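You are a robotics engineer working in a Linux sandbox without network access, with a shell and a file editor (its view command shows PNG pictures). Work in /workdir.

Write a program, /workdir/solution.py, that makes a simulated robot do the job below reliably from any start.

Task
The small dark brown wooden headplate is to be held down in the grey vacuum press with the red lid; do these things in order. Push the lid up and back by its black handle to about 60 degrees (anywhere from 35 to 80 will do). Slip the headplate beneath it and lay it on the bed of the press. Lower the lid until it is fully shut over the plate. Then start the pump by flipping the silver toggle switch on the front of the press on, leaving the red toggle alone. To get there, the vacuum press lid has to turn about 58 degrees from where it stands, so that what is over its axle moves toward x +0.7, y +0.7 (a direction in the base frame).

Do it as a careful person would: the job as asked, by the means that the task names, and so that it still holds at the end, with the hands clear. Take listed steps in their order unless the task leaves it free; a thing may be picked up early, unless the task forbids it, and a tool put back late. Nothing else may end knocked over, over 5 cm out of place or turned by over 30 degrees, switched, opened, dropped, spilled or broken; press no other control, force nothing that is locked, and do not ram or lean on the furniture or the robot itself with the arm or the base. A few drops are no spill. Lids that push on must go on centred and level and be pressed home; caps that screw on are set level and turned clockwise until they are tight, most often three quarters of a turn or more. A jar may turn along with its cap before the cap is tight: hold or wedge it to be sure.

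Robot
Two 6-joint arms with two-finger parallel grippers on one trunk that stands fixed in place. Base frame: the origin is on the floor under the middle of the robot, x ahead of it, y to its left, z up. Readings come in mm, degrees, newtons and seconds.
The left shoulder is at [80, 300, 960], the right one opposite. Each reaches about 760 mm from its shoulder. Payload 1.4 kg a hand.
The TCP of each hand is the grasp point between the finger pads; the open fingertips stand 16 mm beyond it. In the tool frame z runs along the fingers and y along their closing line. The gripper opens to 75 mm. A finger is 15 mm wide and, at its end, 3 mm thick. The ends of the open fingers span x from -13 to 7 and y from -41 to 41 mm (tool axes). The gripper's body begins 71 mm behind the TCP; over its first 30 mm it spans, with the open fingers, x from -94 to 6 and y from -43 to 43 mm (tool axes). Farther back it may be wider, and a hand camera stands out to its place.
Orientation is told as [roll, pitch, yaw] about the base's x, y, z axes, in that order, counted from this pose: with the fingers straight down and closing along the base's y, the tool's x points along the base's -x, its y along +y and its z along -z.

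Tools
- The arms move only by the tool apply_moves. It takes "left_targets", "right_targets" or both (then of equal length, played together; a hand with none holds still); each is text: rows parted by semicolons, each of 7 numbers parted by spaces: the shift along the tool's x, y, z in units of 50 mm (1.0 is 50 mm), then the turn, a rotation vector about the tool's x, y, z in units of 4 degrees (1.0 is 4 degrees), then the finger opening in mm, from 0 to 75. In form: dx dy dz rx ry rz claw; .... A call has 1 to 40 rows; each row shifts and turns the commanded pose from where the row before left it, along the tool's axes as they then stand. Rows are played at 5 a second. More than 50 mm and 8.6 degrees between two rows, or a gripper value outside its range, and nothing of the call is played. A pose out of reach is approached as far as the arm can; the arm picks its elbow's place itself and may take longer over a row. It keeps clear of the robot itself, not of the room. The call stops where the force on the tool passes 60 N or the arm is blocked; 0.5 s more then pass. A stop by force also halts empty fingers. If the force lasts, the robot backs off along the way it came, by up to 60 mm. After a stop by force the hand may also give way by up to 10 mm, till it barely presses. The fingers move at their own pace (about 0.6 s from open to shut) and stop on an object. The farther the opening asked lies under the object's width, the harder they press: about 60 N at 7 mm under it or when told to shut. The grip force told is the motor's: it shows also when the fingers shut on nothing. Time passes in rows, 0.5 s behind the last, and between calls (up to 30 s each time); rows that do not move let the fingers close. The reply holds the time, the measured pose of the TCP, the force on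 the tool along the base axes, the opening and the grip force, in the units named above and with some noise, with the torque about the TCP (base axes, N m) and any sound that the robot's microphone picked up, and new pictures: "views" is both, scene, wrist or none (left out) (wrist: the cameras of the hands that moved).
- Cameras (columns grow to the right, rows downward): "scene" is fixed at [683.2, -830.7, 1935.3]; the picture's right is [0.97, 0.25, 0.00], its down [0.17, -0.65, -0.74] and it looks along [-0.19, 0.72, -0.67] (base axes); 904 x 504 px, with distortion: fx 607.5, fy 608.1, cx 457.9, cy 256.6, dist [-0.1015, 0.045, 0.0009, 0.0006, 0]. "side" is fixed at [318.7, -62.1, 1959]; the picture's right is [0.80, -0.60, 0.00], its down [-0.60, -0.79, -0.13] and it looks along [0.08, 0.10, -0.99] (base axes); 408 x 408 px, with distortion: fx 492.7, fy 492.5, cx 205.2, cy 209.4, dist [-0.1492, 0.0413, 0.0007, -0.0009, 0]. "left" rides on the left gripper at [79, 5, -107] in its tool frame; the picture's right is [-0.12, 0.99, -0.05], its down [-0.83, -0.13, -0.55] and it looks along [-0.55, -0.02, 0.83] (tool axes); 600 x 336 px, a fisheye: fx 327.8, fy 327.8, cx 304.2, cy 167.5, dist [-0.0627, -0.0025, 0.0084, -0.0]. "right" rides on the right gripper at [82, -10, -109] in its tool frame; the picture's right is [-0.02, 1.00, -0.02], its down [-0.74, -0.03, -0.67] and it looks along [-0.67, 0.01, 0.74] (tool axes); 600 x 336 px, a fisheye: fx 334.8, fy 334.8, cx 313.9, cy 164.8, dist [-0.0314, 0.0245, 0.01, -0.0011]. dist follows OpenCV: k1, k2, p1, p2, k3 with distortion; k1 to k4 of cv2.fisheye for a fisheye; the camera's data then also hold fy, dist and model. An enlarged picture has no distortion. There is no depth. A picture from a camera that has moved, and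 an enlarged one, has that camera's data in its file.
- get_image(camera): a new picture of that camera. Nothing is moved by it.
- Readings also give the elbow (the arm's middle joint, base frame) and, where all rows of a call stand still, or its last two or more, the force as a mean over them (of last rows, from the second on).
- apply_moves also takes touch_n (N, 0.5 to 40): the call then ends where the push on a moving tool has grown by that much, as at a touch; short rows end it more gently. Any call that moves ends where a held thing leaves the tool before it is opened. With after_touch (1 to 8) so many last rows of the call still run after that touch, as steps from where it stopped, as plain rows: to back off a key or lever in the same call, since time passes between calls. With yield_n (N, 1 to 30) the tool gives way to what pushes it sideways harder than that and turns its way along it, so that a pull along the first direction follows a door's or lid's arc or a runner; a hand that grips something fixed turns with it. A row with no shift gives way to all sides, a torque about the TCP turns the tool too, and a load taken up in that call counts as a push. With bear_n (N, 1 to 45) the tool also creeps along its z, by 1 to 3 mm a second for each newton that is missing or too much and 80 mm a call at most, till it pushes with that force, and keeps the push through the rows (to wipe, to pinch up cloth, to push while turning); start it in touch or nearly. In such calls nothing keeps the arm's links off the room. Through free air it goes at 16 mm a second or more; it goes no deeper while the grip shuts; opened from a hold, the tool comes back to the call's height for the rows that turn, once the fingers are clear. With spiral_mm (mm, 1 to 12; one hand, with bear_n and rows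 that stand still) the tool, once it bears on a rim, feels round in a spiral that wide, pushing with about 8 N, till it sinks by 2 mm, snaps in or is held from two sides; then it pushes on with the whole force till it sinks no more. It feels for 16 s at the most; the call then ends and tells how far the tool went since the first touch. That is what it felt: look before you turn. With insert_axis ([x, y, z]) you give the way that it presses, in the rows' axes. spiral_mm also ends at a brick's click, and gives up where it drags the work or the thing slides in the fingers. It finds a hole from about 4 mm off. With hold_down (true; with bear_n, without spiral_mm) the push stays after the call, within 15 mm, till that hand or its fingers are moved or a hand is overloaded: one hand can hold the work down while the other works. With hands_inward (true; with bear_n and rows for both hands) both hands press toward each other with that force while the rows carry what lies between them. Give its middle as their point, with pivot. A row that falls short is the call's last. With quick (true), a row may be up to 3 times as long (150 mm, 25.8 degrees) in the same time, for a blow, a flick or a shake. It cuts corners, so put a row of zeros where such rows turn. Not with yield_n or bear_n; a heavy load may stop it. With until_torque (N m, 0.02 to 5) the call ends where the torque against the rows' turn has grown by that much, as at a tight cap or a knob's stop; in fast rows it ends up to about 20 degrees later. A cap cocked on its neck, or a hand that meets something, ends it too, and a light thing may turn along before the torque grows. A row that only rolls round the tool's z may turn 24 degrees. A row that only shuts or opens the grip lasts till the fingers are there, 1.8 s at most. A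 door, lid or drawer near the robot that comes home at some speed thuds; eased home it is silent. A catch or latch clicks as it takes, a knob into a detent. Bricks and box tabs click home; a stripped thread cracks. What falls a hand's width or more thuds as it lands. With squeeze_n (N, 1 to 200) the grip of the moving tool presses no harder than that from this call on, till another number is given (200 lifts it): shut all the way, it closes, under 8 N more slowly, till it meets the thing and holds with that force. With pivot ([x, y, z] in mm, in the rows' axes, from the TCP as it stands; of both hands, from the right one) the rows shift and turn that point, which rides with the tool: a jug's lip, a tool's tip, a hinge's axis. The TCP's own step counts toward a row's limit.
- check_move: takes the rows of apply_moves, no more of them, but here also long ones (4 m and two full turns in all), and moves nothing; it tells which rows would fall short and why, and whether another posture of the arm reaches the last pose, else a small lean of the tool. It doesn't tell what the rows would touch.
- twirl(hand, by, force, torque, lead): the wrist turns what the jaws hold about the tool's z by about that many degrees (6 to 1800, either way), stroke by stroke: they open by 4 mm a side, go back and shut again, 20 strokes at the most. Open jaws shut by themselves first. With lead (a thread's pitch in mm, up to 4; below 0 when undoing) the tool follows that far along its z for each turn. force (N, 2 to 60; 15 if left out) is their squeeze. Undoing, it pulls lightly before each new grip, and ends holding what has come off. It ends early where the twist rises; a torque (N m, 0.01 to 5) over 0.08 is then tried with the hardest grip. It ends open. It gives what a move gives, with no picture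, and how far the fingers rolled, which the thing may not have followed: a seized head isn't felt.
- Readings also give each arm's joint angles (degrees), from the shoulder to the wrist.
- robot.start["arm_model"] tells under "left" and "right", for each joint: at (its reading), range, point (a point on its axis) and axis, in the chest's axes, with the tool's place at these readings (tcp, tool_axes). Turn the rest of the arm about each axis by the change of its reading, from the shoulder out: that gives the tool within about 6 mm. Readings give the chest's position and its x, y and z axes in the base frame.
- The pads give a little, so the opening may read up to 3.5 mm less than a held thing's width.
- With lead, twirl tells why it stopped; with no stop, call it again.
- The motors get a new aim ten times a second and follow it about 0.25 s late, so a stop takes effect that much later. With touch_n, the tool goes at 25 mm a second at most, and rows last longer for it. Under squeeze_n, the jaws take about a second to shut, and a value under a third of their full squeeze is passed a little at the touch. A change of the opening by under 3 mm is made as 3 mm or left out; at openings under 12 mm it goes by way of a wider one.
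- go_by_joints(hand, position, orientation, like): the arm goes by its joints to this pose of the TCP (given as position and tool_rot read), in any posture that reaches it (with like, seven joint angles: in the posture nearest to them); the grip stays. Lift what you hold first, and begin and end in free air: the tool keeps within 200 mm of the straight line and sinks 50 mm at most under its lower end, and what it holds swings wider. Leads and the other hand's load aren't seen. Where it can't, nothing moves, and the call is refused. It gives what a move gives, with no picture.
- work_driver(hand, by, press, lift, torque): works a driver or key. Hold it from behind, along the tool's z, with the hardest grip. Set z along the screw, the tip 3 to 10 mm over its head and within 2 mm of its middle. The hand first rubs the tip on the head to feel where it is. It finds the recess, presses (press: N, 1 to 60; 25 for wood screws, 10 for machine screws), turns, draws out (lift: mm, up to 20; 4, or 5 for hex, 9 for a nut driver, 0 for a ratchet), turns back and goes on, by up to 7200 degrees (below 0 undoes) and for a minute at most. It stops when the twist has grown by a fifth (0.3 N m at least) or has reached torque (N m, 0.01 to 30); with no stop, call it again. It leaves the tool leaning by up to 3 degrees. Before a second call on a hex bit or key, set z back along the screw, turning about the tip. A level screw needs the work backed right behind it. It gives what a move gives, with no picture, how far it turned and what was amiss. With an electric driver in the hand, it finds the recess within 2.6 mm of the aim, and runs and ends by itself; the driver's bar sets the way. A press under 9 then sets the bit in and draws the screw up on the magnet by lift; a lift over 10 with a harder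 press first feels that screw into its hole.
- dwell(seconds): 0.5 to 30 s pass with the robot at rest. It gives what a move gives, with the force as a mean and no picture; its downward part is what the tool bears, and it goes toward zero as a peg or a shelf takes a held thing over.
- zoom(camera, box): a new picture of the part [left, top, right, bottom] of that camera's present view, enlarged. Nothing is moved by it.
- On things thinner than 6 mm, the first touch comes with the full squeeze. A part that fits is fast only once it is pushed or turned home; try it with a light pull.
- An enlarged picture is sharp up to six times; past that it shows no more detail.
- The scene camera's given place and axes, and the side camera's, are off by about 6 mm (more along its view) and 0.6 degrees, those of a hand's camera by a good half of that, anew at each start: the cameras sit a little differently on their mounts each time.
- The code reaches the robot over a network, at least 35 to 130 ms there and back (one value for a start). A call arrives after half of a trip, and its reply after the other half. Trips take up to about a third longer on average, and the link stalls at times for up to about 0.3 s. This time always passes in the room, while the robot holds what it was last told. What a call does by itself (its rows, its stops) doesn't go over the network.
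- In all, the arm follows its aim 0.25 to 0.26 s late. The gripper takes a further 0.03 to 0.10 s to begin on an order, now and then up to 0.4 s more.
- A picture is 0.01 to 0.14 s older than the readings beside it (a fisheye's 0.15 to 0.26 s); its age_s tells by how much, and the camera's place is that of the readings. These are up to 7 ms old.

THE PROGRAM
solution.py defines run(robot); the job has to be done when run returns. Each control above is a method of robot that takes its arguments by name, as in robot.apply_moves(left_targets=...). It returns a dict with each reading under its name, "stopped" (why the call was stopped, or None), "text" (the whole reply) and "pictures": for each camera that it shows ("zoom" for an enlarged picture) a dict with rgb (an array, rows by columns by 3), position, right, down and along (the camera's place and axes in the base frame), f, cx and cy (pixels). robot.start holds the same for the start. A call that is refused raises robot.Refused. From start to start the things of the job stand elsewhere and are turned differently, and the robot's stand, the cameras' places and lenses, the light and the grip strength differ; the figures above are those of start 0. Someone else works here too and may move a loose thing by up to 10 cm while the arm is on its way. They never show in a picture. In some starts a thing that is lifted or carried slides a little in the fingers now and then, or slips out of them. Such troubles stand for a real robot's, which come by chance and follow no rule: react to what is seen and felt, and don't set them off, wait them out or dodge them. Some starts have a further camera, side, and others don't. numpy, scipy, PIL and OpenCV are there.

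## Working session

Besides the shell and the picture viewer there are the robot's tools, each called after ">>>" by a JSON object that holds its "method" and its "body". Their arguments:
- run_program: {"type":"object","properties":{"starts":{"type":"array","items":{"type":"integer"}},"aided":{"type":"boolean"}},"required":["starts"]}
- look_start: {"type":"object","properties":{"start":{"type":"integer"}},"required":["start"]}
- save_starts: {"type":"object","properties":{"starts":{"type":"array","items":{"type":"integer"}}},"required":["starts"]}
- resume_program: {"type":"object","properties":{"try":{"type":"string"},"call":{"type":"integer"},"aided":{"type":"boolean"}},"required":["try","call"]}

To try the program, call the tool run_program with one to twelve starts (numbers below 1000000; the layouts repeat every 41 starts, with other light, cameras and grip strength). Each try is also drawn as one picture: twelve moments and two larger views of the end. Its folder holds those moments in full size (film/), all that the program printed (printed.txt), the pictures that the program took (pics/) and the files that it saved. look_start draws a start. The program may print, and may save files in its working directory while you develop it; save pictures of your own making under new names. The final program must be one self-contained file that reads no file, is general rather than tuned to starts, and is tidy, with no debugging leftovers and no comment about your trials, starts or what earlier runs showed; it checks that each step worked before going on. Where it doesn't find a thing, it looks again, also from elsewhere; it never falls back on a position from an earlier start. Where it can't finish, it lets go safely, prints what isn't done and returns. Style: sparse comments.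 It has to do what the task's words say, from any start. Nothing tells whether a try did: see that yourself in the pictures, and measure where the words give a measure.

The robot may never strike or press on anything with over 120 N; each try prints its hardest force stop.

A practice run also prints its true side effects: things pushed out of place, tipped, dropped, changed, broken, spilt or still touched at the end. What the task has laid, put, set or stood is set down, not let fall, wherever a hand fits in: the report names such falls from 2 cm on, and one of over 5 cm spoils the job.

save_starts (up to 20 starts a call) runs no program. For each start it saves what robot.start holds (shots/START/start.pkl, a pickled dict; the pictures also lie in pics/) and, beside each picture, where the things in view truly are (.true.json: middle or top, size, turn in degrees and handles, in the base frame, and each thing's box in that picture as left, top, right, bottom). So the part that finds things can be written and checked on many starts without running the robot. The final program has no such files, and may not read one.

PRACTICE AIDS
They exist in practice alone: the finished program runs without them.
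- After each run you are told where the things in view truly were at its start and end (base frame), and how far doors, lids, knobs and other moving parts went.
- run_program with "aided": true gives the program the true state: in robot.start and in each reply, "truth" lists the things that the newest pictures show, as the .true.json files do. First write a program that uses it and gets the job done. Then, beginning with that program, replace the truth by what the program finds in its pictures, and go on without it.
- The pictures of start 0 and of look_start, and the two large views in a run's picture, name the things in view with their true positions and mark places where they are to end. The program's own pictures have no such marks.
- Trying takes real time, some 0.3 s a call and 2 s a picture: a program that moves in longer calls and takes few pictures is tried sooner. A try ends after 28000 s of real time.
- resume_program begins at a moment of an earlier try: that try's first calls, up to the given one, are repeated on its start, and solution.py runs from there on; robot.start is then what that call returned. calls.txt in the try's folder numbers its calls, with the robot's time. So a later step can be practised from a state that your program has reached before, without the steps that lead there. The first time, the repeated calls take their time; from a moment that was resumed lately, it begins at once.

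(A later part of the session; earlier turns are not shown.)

>>> {"method": "run_program", "body": {"starts": [25,5,10,3,27,1], "aided": true}}

```text
start 25: the program ran to its end; ended at 76 s after 46 calls; force stops 0; side effects: none; picture: runs/006_start25/film.png
truly, at the start (base frame, mm): vacuum press lid middle [542.0, -242.0, 1007.0], turned to -0.0 degrees (shut 0.0, open 95.0); walnut headplate middle [461.0, 31.0, 869.0], turned 140.0 degrees; vacuum press bed top [544.0, -242.0, 976.0], turned -83.0 degrees; vacuum press pump switch middle [381.0, -131.0, 906.0], turned to -0.0 degrees (shut 0.0, open 50.0); vacuum press vent valve middle [391.0, -210.0, 906.0], turned to -0.0 degrees (shut 0.0, open 50.0); vacuum press diaphragm middle [544.0, -242.0, 1000.0], slid to -0.0 (shut 0.0, open 20.0)
truly, at the end (base frame, mm): vacuum press lid middle [542.0, -242.0, 1007.0], turned to -0.0 degrees (shut 0.0, open 95.0); walnut headplate middle [461.0, 31.0, 869.0], turned 140.0 degrees; vacuum press bed top [544.0, -242.0, 976.0], turned -83.0 degrees; vacuum press pump switch middle [381.0, -131.0, 906.0], turned to -0.0 degrees (shut 0.0, open 50.0); vacuum press vent valve middle [391.0, -210.0, 906.0], turned to -0.0 degrees (shut 0.0, open 50.0)
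truly, parts that move: vacuum press lid turns from 0 (shut) to 95 (open) degrees: -0 at the start, -0 to -0 on the way, -0 at the end; vacuum press pump switch turns from 0 (shut) to 50 (open) degrees: -0 at the start, -0 to -0 on the way, -0 at the end; vacuum press vent valve turns from 0 (shut) to 50 (open) degrees: -0 at the start, -0 to -0 on the way, -0 at the end; vacuum press diaphragm slides from 0 (shut) to 20 (open) mm: -0 at the start, -0 to -0 on the way, -0 at the end
14
travel 6.4 err [-0.7 -0.  -3. ] dq [-0.2  0.3  0.3  0.  -0.3 -0.1] F [ 0.5  0.8 -0.9] gap 74.9 0.0 lid -0.0 sw -0.0 pl [ -49.3  281.  -107. ] 133 []
travel 9.5 err [-1.3 -2.3 -1.4] dq [-0.3  0.   0.1  0.3  0.1 -0.8] F [-4.2  0.1 -4.6] gap 74.9 0.0 lid -0.0 sw -0.0 pl [ -49.3  281.  -107. ] 133 []
travel 13.6 err [-0.8  0.8 -1.6] dq [-0.  -0.4  0.8 -0.5 -0.2  0.6] F [-4.5 -1.1 -5.6] gap 74.9 0.1 lid -0.0 sw -0.0 pl [ -49.3  281.  -107. ] 133 []
travel 18.9 err [-4.1 -2.4  0. ] dq [-0.1 -0.6  0.3  0.6  0.1  0.1] F [-1.3 -0.1 -1.7] gap 74.9 0.1 lid -0.0 sw -0.0 pl [ -49.3  281.  -107. ] 133 []
travel 23.6 err [-0.8  2.  -1.5] dq [ 0.4  0.4 -0.5  0.9  0.2  0.6] F [1.4 2.6 4.3] gap 74.9 0.1 lid -0.0 sw -0.0 pl [ -49.3  281.  -107. ] 133 []
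travel 27.3 err [2.3 1.9 1.1] dq [-0.2  0.3 -0.5 -0.3 -0.8 -0.1] F [2.2 0.  2.8] gap 74.9 0.1 lid -0.0 sw -0.0 pl [ -49.3  281.  -107. ] 133 []
travel 31.2 err [0.8 1.6 1.8] dq [ 0.1 -0.  -0.8  0.1 -0.7  0.1] F [ 1.4 -0.8  0.7] gap 74.9 0.1 lid -0.0 sw -0.0 pl [ -49.3  281.  -107. ] 133 []
travel 35.3 err [-0.4 -1.2  1.2] dq [ 0.4  0.6 -0.6  0.9  1.   1. ] F [ 1.3 -1.2 -3.4] gap 74.9 0.1 lid -0.0 sw -0.0 pl [ -49.3  281.  -107. ] 133 []
travel 40.6 err [0.4 1.6 1.7] dq [ 0.1 -0.1 -0.5  0.5 -0.6 -0.5] F [0.1 0.9 2.2] gap 74.9 0.2 lid -0.0 sw -0.0 pl [ -49.3  281.  -107. ] 133 []
travel 47.0 err [-0.4 -2.   2.9] dq [-0.  -0.4 -0.3  0.7  0.3 -0.1] F [ 0.6 -2.1  1.2] gap 74.9 0.0 lid -0.0 sw -0.0 pl [ -49.3  281.  -107. ] 133 []
travel 51.6 err [ 0.4  1.3 -0.6] dq [ 0.5  0.3 -0.  -0.1  0.6 -0.1] F [-0.2  2.8  1.8] gap 74.9 0.1 lid -0.0 sw -0.0 pl [ -49.3  281.  -107. ] 133 []
travel 57.4 err [-0.6  1.5  1. ] dq [ 0.2  0.2 -0.4  0.3 -0.2  0.8] F [-0.6  0.6  0.5] gap 74.9 0.0 lid -0.0 sw -0.0 pl [ -49.3  281.  -107. ] 133 []
travel 67.1 err [-1.3 -0.4 -1.3] dq [0.1 0.1 0.  0.4 0.3 0.1] F [ 0.3  1.8 -0.6] gap 74.9 0.0 lid -0.0 sw -0.0 pl [ -49.3  281.  -107. ] 133 []
travel 69.5 err [-1.7 -0.5  0.4] dq [ 0.1 -0.1 -0.3  0.7  0.6 -0. ] F [ 0.9  0.2 -1. ] gap 74.9 0.0 lid -0.0 sw -0.0 pl [ -49.3  281.  -107. ] 133 []
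travel 74.4 err [-0.4  0.2  1.5] dq [ 0.2  0.1 -0.9  1.4  0.6 -0.3] F [0.7 0.1 2. ] gap 74.9 0.0 lid -0.0 sw -0.0 pl [ -49.3  281.  -107. ] 133 []
76.3 [ 0.9  1.  -0.8  0.7 -0.2  0.1] [ 0.9  1.  -0.9  0.6 -0.1  0. ]

start 5: the program ran to its end; ended at 85 s after 47 calls; force stops 0; side effects: none; picture: runs/006_start5/film.png
truly, at the start (base frame, mm): vacuum press lid middle [382.0, 661.0, 1003.0], turned to -0.0 degrees (shut 0.0, open 95.0); walnut headplate middle [86.0, 705.0, 865.0], turned -51.0 degrees; vacuum press bed top [382.0, 663.0, 972.0], turned 0.0 degrees; vacuum press pump switch middle [251.0, 515.0, 903.0], turned to -0.0 degrees (shut 0.0, open 50.0); vacuum press vent valve middle [331.0, 515.0, 903.0], turned to -0.0 degrees (shut 0.0, open 50.0)
truly, at the end (base frame, mm): vacuum press lid middle [382.0, 661.0, 1003.0], turned to -0.0 degrees (shut 0.0, open 95.0); walnut headplate middle [86.0, 705.0, 865.0], turned -51.0 degrees; vacuum press bed top [382.0, 663.0, 972.0], turned 0.0 degrees; vacuum press pump switch middle [251.0, 515.0, 903.0], turned to -0.0 degrees (shut 0.0, open 50.0); vacuum press vent valve middle [331.0, 515.0, 903.0], turned to -0.0 degrees (shut 0.0, open 50.0)
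truly, parts that move: vacuum press lid turns from 0 (shut) to 95 (open) degrees: -0 at the start, -0 to -0 on the way, -0 at the end; vacuum press pump switch turns from 0 (shut) to 50 (open) degrees: -0 at the start, -0 to -0 on the way, -0 at the end; vacuum press vent valve turns from 0 (shut) to 50 (open) degrees: -0 at the start, -0 to -0 on the way, -0 at the end; vacuum press diaphragm slides from 0 (shut) to 20 (open) mm: -0 at the start, -0 to -0 on the way, -0 at the end
14
travel 4.8 err [-1.5 -3.  -1.2] dq [-0.3  0.4 -0.2 -0.1  0.4  0.3] F [-0.5 -1.5  1.7] gap 74.9 0.0 lid -0.0 sw -0.0 pl [  41.2  295.8 -107. ] -141 []
travel 8.1 err [ 2.  -2.4  0. ] dq [ 0.3  0.4 -0.4 -0.5 -0.3 -0.1] F [-0.3 -4.   2. ] gap 74.9 0.0 lid -0.0 sw -0.0 pl [  41.2  295.8 -107. ] -141 []
travel 12.8 err [-0.5 -1.8 -0.7] dq [ 0.1  0.4 -0.2  0.   0.3 -0.1] F [ 0.8 -0.9  0.2] gap 74.9 0.1 lid -0.0 sw -0.0 pl [  41.2  295.8 -107. ] -141 []
travel 17.5 err [-0.3  0.5  1.4] dq [ 0.1 -0.5 -0.2  0.3  0.5  0.1] F [3.2 1.8 1.2] gap 74.9 0.1 lid -0.0 sw -0.0 pl [  41.2  295.8 -107. ] -141 []
travel 27.4 err [-0.4 -0.8 -2.6] dq [-0.2 -0.   0.5 -0.4 -0.2 -0.3] F [-1.7  0.8 -3.9] gap 74.9 0.1 lid -0.0 sw -0.0 pl [  41.2  295.8 -107. ] -141 []
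travel 29.2 err [-0.6 -0.9  1.1] dq [-0.3 -0.4  0.4 -0.8 -0.3 -0.3] F [-1.1 -0.5 -0.7] gap 74.9 0.2 lid -0.0 sw -0.0 pl [  41.2  295.8 -107. ] -141 []
travel 35.3 err [ 0.1 -0.5 -1. ] dq [-0.1 -0.3  0.6 -0.5 -0.1  0.1] F [-1.8 -0.1 -1.9] gap 74.9 0.0 lid -0.0 sw -0.0 pl [  41.2  295.8 -107. ] -141 []
travel 39.8 err [-3.6  0.4 -2.4] dq [-0.2 -0.5  0.9  0.1 -0.   0.1] F [ 1.7 -0.4  2. ] gap 74.9 0.0 lid -0.0 sw -0.0 pl [  41.2  295.8 -107. ] -141 []
travel 43.1 err [ 2.2 -1.  -1.2] dq [-0.2  0.6 -0.3 -0.1 -0.3 -0.2] F [-1.3 -2.5 -2.9] gap 74.9 0.0 lid -0.0 sw -0.0 pl [  41.2  295.8 -107. ] -141 []
travel 49.5 err [-0.1  0.3 -3.5] dq [ 0.2 -0.1  0.6  0.1  0.3  0.1] F [0.8 1.6 0.9] gap 74.9 0.1 lid -0.0 sw -0.0 pl [  41.2  295.8 -107. ] -141 []
travel 52.6 err [ 0.  -0.4  3.9] dq [ 0.2 -0.3 -0.2 -0.3  0.5  0.2] F [-0.8  1.6 -0.4] gap 74.9 0.0 lid -0.0 sw -0.0 pl [  41.2  295.8 -107. ] -141 []
travel 59.7 err [ 0.9 -0.4 -1.8] dq [-0.2  0.1 -0.   0.2 -0.7 -0. ] F [ 0.4 -0.6 -0.4] gap 74.9 0.0 lid -0.0 sw -0.0 pl [  41.2  295.8 -107. ] -141 []
travel 64.4 err [ 0.7 -0.2 -0.9] dq [-0.2  0.1 -0.  -0.2 -0.3 -0.2] F [ 1.8 -1.3 -0.3] gap 74.9 0.0 lid -0.0 sw -0.0 pl [  41.2  295.8 -107. ] -141 []
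travel 68.8 err [-2.5 -1.3 -1.7] dq [-0.2 -0.3  0.5 -0.2 -0.4  0.1] F [-1.4 -3.2 -0.6] gap 74.9 0.0 lid -0.0 sw -0.0 pl [  41.2  295.8 -107. ] -141 []
travel 78.7 err [-1.7  0.7  1.1] dq [ 0.2 -1.   1.1 -0.8  0.2 -0.5] F [-4.7  2.  -4.5] gap 74.9 0.1 lid -0.0 sw -0.0 pl [  41.2  295.8 -107. ] -141 []
travel 82.6 err [-0.8  0.6  1.1] dq [-0.  -0.7  0.7 -0.5  0.2 -0.3] F [ 0.5  1.4 -0.2] gap 74.9 0.0 lid -0.0 sw -0.0 pl [  41.2  295.8 -107. ] -141 []
84.6 [ 0.6 -0.3 -1.3 -0.4 -0.3 -0.3] [ 0.2 -0.4 -1.4 -0.4 -0.4 -0.4]

start 10: the program ran to its end; ended at 78 s after 45 calls; force stops 0; side effects: none; picture: runs/006_start10/film.png
truly, at the start (base frame, mm): vacuum press lid middle [595.0, -380.0, 1012.0], turned to -0.0 degrees (shut 0.0, open 95.0); walnut headplate middle [639.0, -130.0, 874.0], turned 179.0 degrees; vacuum press bed top [597.0, -381.0, 981.0], turned -97.0 degrees; vacuum press pump switch middle [465.0, -235.0, 912.0], turned to -0.0 degrees (shut 0.0, open 50.0); vacuum press vent valve middle [456.0, -314.0, 912.0], turned to -0.0 degrees (shut 0.0, open 50.0)
truly, at the end (base frame, mm): vacuum press lid middle [595.0, -380.0, 1012.0], turned to -0.0 degrees (shut 0.0, open 95.0); walnut headplate middle [639.0, -130.0, 874.0], turned 179.0 degrees; vacuum press bed top [597.0, -381.0, 981.0], turned -97.0 degrees; vacuum press pump switch middle [465.0, -235.0, 912.0], turned to -0.0 degrees (shut 0.0, open 50.0); vacuum press vent valve middle [456.0, -314.0, 912.0], turned to -0.0 degrees (shut 0.0, open 50.0)
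truly, parts that move: vacuum press lid turns from 0 (shut) to 95 (open) degrees: -0 at the start, -0 to -0 on the way, -0 at the end; vacuum press pump switch turns from 0 (shut) to 50 (open) degrees: -0 at the start, -0 to -0 on the way, -0 at the end; vacuum press vent valve turns from 0 (shut) to 50 (open) degrees: -0 at the start, -0 to -0 on the way, -0 at the end; vacuum press diaphragm slides from 0 (shut) to 20 (open) mm: -0 at the start, -0 to -0 on the way, -0 at the end
14
travel 6.6 err [-0.4 -1.6 -6.6] dq [-0.3  0.5 -0.   0.9 -0.3  0.1] F [-1.5 -1.3 -1.7] gap 74.9 0.0 lid -0.0 sw -0.0 pl [  12.8  253.9 -107. ] -174 []
travel 11.0 err [2.4 0.3 1.6] dq [-0.3  0.1 -0.2 -0.5 -0.3 -0.4] F [ 0.2 -1.9 -1.4] gap 74.9 0.0 lid -0.0 sw -0.0 pl [  12.8  253.9 -107. ] -174 []
travel 14.9 err [-0.9 -0.4  1.3] dq [-0.1 -0.4 -0.2  0.3 -0.3  0.3] F [-0.7 -0.6  0.7] gap 74.9 0.1 lid -0.0 sw -0.0 pl [  12.8  253.9 -107. ] -174 []
travel 21.0 err [-1.5 -1.2 -1.7] dq [-0.1 -0.9  1.  -0.9 -0.6 -0.7] F [-0.4 -2.9 -1.7] gap 74.9 0.0 lid -0.0 sw -0.0 pl [  12.8  253.9 -107. ] -174 []
travel 27.3 err [ 1.1 -0.5 -0.1] dq [-0.   0.4 -0.3  0.2  0.4 -0.1] F [1.2 0.9 0.1] gap 74.9 0.0 lid -0.0 sw -0.0 pl [  12.8  253.9 -107. ] -174 []
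travel 34.0 err [ 0.1 -0.1 -0.9] dq [ 0.3  0.4 -0.7  0.8  0.5 -0.2] F [3.5 3.  3.4] gap 74.9 0.0 lid -0.0 sw -0.0 pl [  12.8  253.9 -107. ] -174 []
travel 39.2 err [1.2 0.2 0.8] dq [ 0.3  0.1 -0.3  0.1  0.7  0.2] F [2.1 1.6 3.9] gap 74.9 0.1 lid -0.0 sw -0.0 pl [  12.8  253.9 -107. ] -174 []
travel 44.0 err [ 1.7 -0.3  3.3] dq [ 0.3 -0.5 -0.4 -0.1  0.8  0.5] F [-0.1  3.3 -0.3] gap 74.9 0.1 lid -0.0 sw -0.0 pl [  12.8  253.9 -107. ] -174 []
travel 49.6 err [ 0.4  1.1 -3.9] dq [ 0.5  0.1  0.5 -0.4  0.7  0.3] F [ 0.9  3.2 -3.8] gap 74.9 0.0 lid -0.0 sw -0.0 pl [  12.8  253.9 -107. ] -174 []
travel 55.5 err [-0.9  3.1  0.4] dq [-0.  -0.5  0.5  0.  -0.4  0.4] F [-2.3  3.  -2.4] gap 74.9 0.1 lid -0.0 sw -0.0 pl [  12.8  253.9 -107. ] -174 []
travel 60.2 err [-3.2 -0.5 -3.1] dq [-0.2 -0.   0.2  0.8  0.4  0.1] F [-3.2  2.4 -2.2] gap 74.9 0.0 lid -0.0 sw -0.0 pl [  12.8  253.9 -107. ] -174 []
travel 66.7 err [ 2.6 -0.  -2.1] dq [ 0.   0.2  0.3 -0.5 -0.3 -0.3] F [-0.4 -1.8 -2.9] gap 74.9 0.1 lid -0.0 sw -0.0 pl [  12.8  253.9 -107. ] -174 []
travel 72.2 err [-3.   0.3  2.6] dq [-0.  -0.4 -0.3  0.7 -0.1 -0.1] F [1.3 0.2 2.9] gap 74.9 0.1 lid -0.0 sw -0.0 pl [  12.8  253.9 -107. ] -174 []
travel 76.1 err [ 1.2  1.5 -2.8] dq [ 0.1 -0.1  0.8 -0.7 -0.2  0.1] F [ 0.5 -1.  -2.8] gap 74.9 0.2 lid -0.0 sw -0.0 pl [  12.8  253.9 -107. ] -174 []
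78.2 [ 0.8  0.   2.4 -0.   0.3  0.1] [ 1.4 -0.6  3.   0.1  0.3 -0. ]

start 3: the program ran to its end; ended at 75 s after 46 calls; force stops 0; side effects: none; picture: runs/006_start3/film.png
truly, at the start (base frame, mm): vacuum press lid middle [655.0, 324.0, 997.0], turned to -0.0 degrees (shut 0.0, open 95.0); walnut headplate middle [476.0, 532.0, 859.0], turned 12.0 degrees; vacuum press bed top [656.0, 325.0, 966.0], turned -38.0 degrees; vacuum press pump switch middle [462.0, 289.0, 896.0], turned to -0.0 degrees (shut 0.0, open 50.0); vacuum press vent valve middle [525.0, 240.0, 896.0], turned to -0.0 degrees (shut 0.0, open 50.0); vacuum press diaphragm middle [656.0, 325.0, 990.0], slid to -0.0 (shut 0.0, open 20.0)
truly, at the end (base frame, mm): vacuum press lid middle [655.0, 324.0, 997.0], turned to -0.0 degrees (shut 0.0, open 95.0); walnut headplate middle [476.0, 532.0, 859.0], turned 12.0 degrees; vacuum press bed top [656.0, 325.0, 966.0], turned -38.0 degrees; vacuum press pump switch middle [462.0, 289.0, 896.0], turned to -0.0 degrees (shut 0.0, open 50.0); vacuum press diaphragm middle [656.0, 325.0, 990.0], slid to -0.0 (shut 0.0, open 20.0); vacuum press vent valve middle [525.0, 240.0, 896.0], turned to -0.0 degrees (shut 0.0, open 50.0)
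truly, parts that move: vacuum press lid turns from 0 (shut) to 95 (open) degrees: -0 at the start, -0 to -0 on the way, -0 at the end; vacuum press pump switch turns from 0 (shut) to 50 (open) degrees: -0 at the start, -0 to -0 on the way, -0 at the end; vacuum press vent valve turns from 0 (shut) to 50 (open) degrees: -0 at the start, -0 to -0 on the way, -0 at the end; vacuum press diaphragm slides from 0 (shut) to 20 (open) mm: -0 at the start, -0 to -0 on the way, -0 at the end
14
travel 4.8 err [-0.2  0.1 -5. ] dq [-0.2  0.2  0.8 -0.3 -0.5  0.3] F [-0.7  0.9 -2.5] gap 75.1 0.1 lid -0.0 sw -0.0 pl [  52.4  269.  -107. ] -40 []
travel 10.0 err [0.2 0.8 1. ] dq [ 0.3 -0.6  0.8 -0.7  0.6  0.4] F [-0.5  2.9 -4. ] gap 75.1 0.2 lid -0.0 sw -0.0 pl [  52.4  269.  -107. ] -40 []
travel 14.8 err [ 0.3 -0.5  4. ] dq [ 0.2 -0.7 -0.1 -0.3  0.4 -0.2] F [-0.1  1.1  0.5] gap 75.1 0.1 lid -0.0 sw -0.0 pl [  52.4  269.  -107. ] -40 []
travel 18.6 err [-1.8  0.5  5.9] dq [-0.  -0.7 -0.3  0.6  0.4  0. ] F [ 0.3  5.  -0.5] gap 75.1 0.0 lid -0.0 sw -0.0 pl [  52.4  269.  -107. ] -40 []
travel 24.2 err [-0.4 -1.3 -1.2] dq [-0.2  0.4 -0.2  0.1 -0.2 -0.2] F [-0.4 -3.   2.1] gap 75.1 0.0 lid -0.0 sw -0.0 pl [  52.4  269.  -107. ] -40 []
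travel 27.6 err [ 3.1 -2.   0.9] dq [ 0.3  0.1  0.1 -0.7 -0.3  0.4] F [ 1.2 -3.4  1.7] gap 75.1 0.1 lid -0.0 sw -0.0 pl [  52.4  269.  -107. ] -40 []
travel 32.4 err [-1.9 -1.1 -1.1] dq [-0.3  0.3 -0.4  0.6  0.  -0. ] F [-1.1 -3.1  2.9] gap 75.1 0.1 lid -0.0 sw -0.0 pl [  52.4  269.  -107. ] -40 []
travel 36.6 err [-1.5 -0.1  3.2] dq [-0.1 -0.5 -0.3  0.4  0.  -0.3] F [-2.6  1.8 -0.1] gap 75.1 0.0 lid -0.0 sw -0.0 pl [  52.4  269.  -107. ] -40 []
travel 40.2 err [-0.8 -1.3 -4.3] dq [-0.1  0.3  0.6 -0.5 -0.  -0.5] F [-1.   0.3 -2.7] gap 75.1 0.0 lid -0.0 sw -0.0 pl [  52.4  269.  -107. ] -40 []
travel 45.4 err [-0.6  0.2 -7.8] dq [-0.1  0.2  0.9 -0.2 -0.3 -0.4] F [-1.8 -0.4 -2.5] gap 75.1 0.1 lid -0.0 sw -0.0 pl [  52.4  269.  -107. ] -40 []
travel 50.4 err [-0.2 -0.4 -1.1] dq [-0.2  0.1  0.   0.1 -0.4  0.1] F [ 2.3 -2.   1.8] gap 75.1 0.1 lid -0.0 sw -0.0 pl [  52.4  269.  -107. ] -40 []
travel 60.2 err [-0.   1.2 -0.8] dq [ 0.1 -0.6  0.3  0.1  0.6 -0.5] F [ 2.   4.1 -2.4] gap 75.1 0.0 lid -0.0 sw -0.0 pl [  52.4  269.  -107. ] -40 []
travel 61.0 err [-0.3  1.  -0.8] dq [ 0.1 -0.5  0.2  0.2  0.6 -0.5] F [ 1.4  3.5 -1.2] gap 75.1 0.0 lid -0.0 sw -0.0 pl [  52.4  269.  -107. ] -40 []
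travel 65.2 err [ 0.7  2.1 -1.2] dq [ 0.3 -0.6  0.6 -0.3  0.8  0.6] F [ 2.5  3.8 -0.1] gap 75.1 0.1 lid -0.0 sw -0.0 pl [  52.4  269.  -107. ] -40 []
travel 73.0 err [-1.   0.1 -0.1] dq [-0.2 -0.3  0.4 -0.3 -0.3 -0.4] F [-3.1  5.7 -7.4] gap 75.1 0.1 lid -0.0 sw -0.0 pl [  52.4  269.  -107. ] -40 []
75.0 [-0.5  0.4 -1.1 -0.1  0.3 -0.4] [-0.8 -0.2 -0.5 -0.1  0.2 -0.4]

start 27: the program ran to its end; ended at 69 s after 45 calls; force stops 0; side effects: none; picture: runs/006_start27/film.png
truly, at the start (base frame, mm): vacuum press lid middle [594.0, -161.0, 997.0], turned to -0.0 degrees (shut 0.0, open 95.0); walnut headplate middle [671.0, 126.0, 859.0], turned -31.0 degrees; vacuum press bed top [596.0, -161.0, 966.0], turned -84.0 degrees; vacuum press pump switch middle [436.0, -46.0, 897.0], turned to -0.0 degrees (shut 0.0, open 50.0); vacuum press vent valve middle [444.0, -125.0, 897.0], turned to -0.0 degrees (shut 0.0, open 50.0); vacuum press diaphragm middle [596.0, -161.0, 991.0], slid to -0.0 (shut 0.0, open 20.0)
truly, at the end (base frame, mm): vacuum press lid middle [594.0, -161.0, 997.0], turned to -0.0 degrees (shut 0.0, open 95.0); walnut headplate middle [671.0, 126.0, 859.0], turned -31.0 degrees; vacuum press bed top [596.0, -161.0, 966.0], turned -84.0 degrees; vacuum press pump switch middle [436.0, -46.0, 897.0], turned to -0.0 degrees (shut 0.0, open 50.0); vacuum press vent valve middle [444.0, -125.0, 897.0], turned to -0.0 degrees (shut 0.0, open 50.0); vacuum press diaphragm middle [596.0, -161.0, 991.0], slid to -0.0 (shut 0.0, open 20.0)
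truly, parts that move: vacuum press lid turns from 0 (shut) to 95 (open) degrees: -0 at the start, -0 to -0 on the way, -0 at the end; vacuum press pump switch turns from 0 (shut) to 50 (open) degrees: -0 at the start, -0 to -0 on the way, -0 at the end; vacuum press vent valve turns from 0 (shut) to 50 (open) degrees: -0 at the start, -0 to -0 on the way, -0 at the end; vacuum press diaphragm slides from 0 (shut) to 20 (open) mm: -0 at the start, -0 to -0 on the way, -0 at the end
14
travel 4.8 err [-0.2 -1.6 -6.1] dq [-0.1  0.4  0.8 -0.5  0.4  0.5] F [-1.7 -0.2 -4.6] gap 74.9 0.2 lid -0.0 sw -0.0 pl [ 103.1  277.8 -107. ] -37 []
travel 8.4 err [-2.9  0.6 -2.3] dq [ 0.2 -0.1  0.2  0.6  0.4  0.3] F [-2.7  2.1 -3.5] gap 74.9 0.1 lid -0.0 sw -0.0 pl [ 103.1  277.8 -107. ] -37 []
travel 15.9 err [ 0.9 -0.6  0.9] dq [-0.6  0.2 -0.5  0.3 -0.8 -0.7] F [2.  0.4 1.8] gap 74.9 0.0 lid -0.0 sw -0.0 pl [ 103.1  277.8 -107. ] -37 []
travel 19.3 err [-2.1 -4.1  0.9] dq [-0.4 -0.3 -0.   0.8  0.2 -0.1] F [-0.9 -2.1  0.3] gap 74.9 0.0 lid -0.0 sw -0.0 pl [ 103.1  277.8 -107. ] -37 []
travel 22.5 err [-1.4  1.4  0.6] dq [ 0.2 -0.2 -0.3  0.5 -0.3  0.7] F [0.1 1.6 2. ] gap 74.9 0.1 lid -0.0 sw -0.0 pl [ 103.1  277.8 -107. ] -37 []
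travel 26.2 err [-0.7 -0.9 -3.6] dq [-0.2 -0.2  0.6 -0.3 -0.7  0.5] F [-1.9 -3.4 -2.3] gap 74.9 0.0 lid -0.0 sw -0.0 pl [ 103.1  277.8 -107. ] -37 []
travel 30.4 err [ 1.8 -0.5  6.4] dq [-0.2 -0.5 -0.8  0.1  0.3 -0.1] F [ 0.2 -0.6  1.6] gap 74.9 0.1 lid -0.0 sw -0.0 pl [ 103.1  277.8 -107. ] -37 []
travel 34.9 err [-2.1 -2.6 -1.8] dq [-0.2 -0.6  0.8 -0.4 -0.4  0.3] F [-2.7 -3.8 -1.1] gap 74.9 0.0 lid -0.0 sw -0.0 pl [ 103.1  277.8 -107. ] -37 []
travel 40.8 err [-1.2 -1.5 -1.1] dq [ 0.  -0.1  0.3  0.2  0.1 -0.5] F [0.1 0.4 0.2] gap 74.9 0.0 lid -0.0 sw -0.0 pl [ 103.1  277.8 -107. ] -37 []
travel 47.0 err [2.  0.5 1. ] dq [ 0.   0.3 -0.3 -0.4 -0.  -0.4] F [ 0.4 -0.2 -0.6] gap 74.9 0.0 lid -0.0 sw -0.0 pl [ 103.1  277.8 -107. ] -37 []
travel 52.5 err [-0.8  0.3  3.7] dq [ 0.2 -0.3 -0.7  0.7  0.3  0.5] F [-0.8 -0.3  2.1] gap 74.9 0.0 lid -0.0 sw -0.0 pl [ 103.1  277.8 -107. ] -37 []
travel 57.0 err [ 1.9 -0.4  0.2] dq [-0.3  0.5 -0.4 -0.2 -0.3  0.2] F [2.7 0.4 2.4] gap 74.9 0.1 lid -0.0 sw -0.0 pl [ 103.1  277.8 -107. ] -37 []
travel 61.6 err [ 1.2 -1.5  1.9] dq [-0.5 -0.4 -0.1 -0.1 -0.5 -0.2] F [ 0.6 -1.   3.3] gap 74.9 0.0 lid -0.0 sw -0.0 pl [ 103.1  277.8 -107. ] -37 []
travel 67.1 err [ 1.  -3.4 -4.5] dq [-0.4  0.3  0.4 -0.1 -0.1 -0.5] F [ 0.3 -1.7 -3.8] gap 74.9 0.1 lid -0.0 sw -0.0 pl [ 103.1  277.8 -107. ] -37 []
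68.9 [ 1.5 -4.4  1.7  0.6  0.2 -0.4] [ 0.3 -5.4  1.8  0.7  0.  -0.4]

start 1: the program ran to its end; ended at 79 s after 45 calls; force stops 0; side effects: none; picture: runs/006_start1/film.png
truly, at the start (base frame, mm): vacuum press lid middle [697.0, 204.0, 998.0], turned to -0.0 degrees (shut 0.0, open 95.0); walnut headplate middle [538.0, 396.0, 860.0], turned 56.0 degrees; vacuum press bed top [698.0, 205.0, 967.0], turned -47.0 degrees; vacuum press pump switch middle [501.0, 199.0, 898.0], turned to -0.0 degrees (shut 0.0, open 50.0); vacuum press vent valve middle [556.0, 141.0, 898.0], turned to -0.0 degrees (shut 0.0, open 50.0); vacuum press diaphragm middle [698.0, 205.0, 991.0], slid to -0.0 (shut 0.0, open 20.0)
truly, at the end (base frame, mm): vacuum press lid middle [697.0, 204.0, 998.0], turned to -0.0 degrees (shut 0.0, open 95.0); walnut headplate middle [538.0, 396.0, 860.0], turned 56.0 degrees; vacuum press bed top [698.0, 205.0, 967.0], turned -47.0 degrees; vacuum press pump switch middle [501.0, 199.0, 898.0], turned to -0.0 degrees (shut 0.0, open 50.0); vacuum press vent valve middle [556.0, 141.0, 898.0], turned to -0.0 degrees (shut 0.0, open 50.0); vacuum press diaphragm middle [698.0, 205.0, 991.0], slid to -0.0 (shut 0.0, open 20.0)
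truly, parts that move: vacuum press lid turns from 0 (shut) to 95 (open) degrees: -0 at the start, -0 to -0 on the way, -0 at the end; vacuum press pump switch turns from 0 (shut) to 50 (open) degrees: -0 at the start, -0 to -0 on the way, -0 at the end; vacuum press vent valve turns from 0 (shut) to 50 (open) degrees: -0 at the start, -0 to -0 on the way, -0 at the end; vacuum press diaphragm slides from 0 (shut) to 20 (open) mm: -0 at the start, -0 to -0 on the way, -0 at the end
14
travel 4.6 err [-2.7 -0.6 -7.6] dq [-0.5  0.6  0.3  0.5 -0.6 -0.4] F [-2.7  0.5 -3.6] gap 75.0 0.0 lid -0.0 sw -0.0 pl [  13.   248.8 -107. ] 13 []
travel 8.3 err [-3.8  0.8 -1.3] dq [-0.3 -0.7  0.8  0.2 -0.6 -0. ] F [-1.4 -0.  -1.4] gap 75.0 0.0 lid -0.0 sw -0.0 pl [  13.   248.8 -107. ] 13 []
travel 11.4 err [-0.9  0.2 -0. ] dq [-0.1 -0.2  0.2 -0.  -0.4 -0.1] F [-6.1 -0.5 -3.4] gap 75.0 0.0 lid -0.0 sw -0.0 pl [  13.   248.8 -107. ] 13 []
travel 16.4 err [-0.1  0.9 -0. ] dq [ 0.1 -0.3  0.4 -0.2  0.  -0.5] F [-7.1  2.4 -7.5] gap 75.0 0.1 lid -0.0 sw -0.0 pl [  13.   248.8 -107. ] 13 []
travel 20.5 err [-1.5  1.8  3.7] dq [ 0.2 -1.5  2.  -1.1  0.   0.2] F [-5.2  3.6 -4.9] gap 75.0 0.1 lid -0.0 sw -0.0 pl [  13.   248.8 -107. ] 13 []
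travel 27.8 err [-0.5 -1.3 -2.4] dq [-0.1  0.5 -0.3  0.5  0.1  0.1] F [ 0.9 -3.6  3.6] gap 75.0 0.0 lid -0.0 sw -0.0 pl [  13.   248.8 -107. ] 13 []
travel 35.3 err [-0.3 -1.4 -0.4] dq [-0.1  0.5 -0.6  0.5 -0.   0.3] F [-0.3 -2.3  1.8] gap 75.0 0.1 lid -0.0 sw -0.0 pl [  13.   248.8 -107. ] 13 []
travel 38.4 err [-0.8 -2.4 -1.2] dq [-0.2  0.5 -0.5  0.7  0.4 -0.2] F [-1.6 -0.1 -0.8] gap 75.0 0.1 lid -0.0 sw -0.0 pl [  13.   248.8 -107. ] 13 []
travel 42.1 err [ 1.1 -2.9  1.9] dq [ 0.2  0.3 -0.3 -0.8  0.3 -0. ] F [ 1.  -2.3  0.3] gap 75.0 0.1 lid -0.0 sw -0.0 pl [  13.   248.8 -107. ] 13 []
travel 49.6 err [ 1.8  1.7 -0.9] dq [ 0.2 -0.3  0.7 -0.6  0.5  0.5] F [0.9 2.9 1.8] gap 75.0 0.0 lid -0.0 sw -0.0 pl [  13.   248.8 -107. ] 13 []
travel 56.7 err [-0.9 -3.4  2.3] dq [-0.5  0.7 -0.8  0.  -0.7  0.2] F [-1.2 -5.3  1.5] gap 75.0 0.2 lid -0.0 sw -0.0 pl [  13.   248.8 -107. ] 13 []
travel 65.2 err [ 0.  -1.9 -4.8] dq [-0.6 -0.1  1.2 -0.9 -0.7 -0.4] F [ 0.  -2.8  0.4] gap 75.0 0.0 lid -0.0 sw -0.0 pl [  13.   248.8 -107. ] 13 []
travel 71.1 err [ 0.  -0.7  1.5] dq [-0.2 -0.7  0.1 -0.5 -0.6 -0.8] F [-0.9 -0.4  2.2] gap 75.0 0.0 lid -0.0 sw -0.0 pl [  13.   248.8 -107. ] 13 []
travel 76.8 err [ 0.7 -2.4 -1.6] dq [-0.4  0.6 -0.4  0.1 -0.5 -0.5] F [ 1.   0.5 -2.5] gap 75.0 0.1 lid -0.0 sw -0.0 pl [  13.   248.8 -107. ] 13 []
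78.8 [ 0.5  0.7  1.2  0.1  0.3 -0.3] [-0.2 -0.6  2.9  0.4  0.2 -0.5]
```

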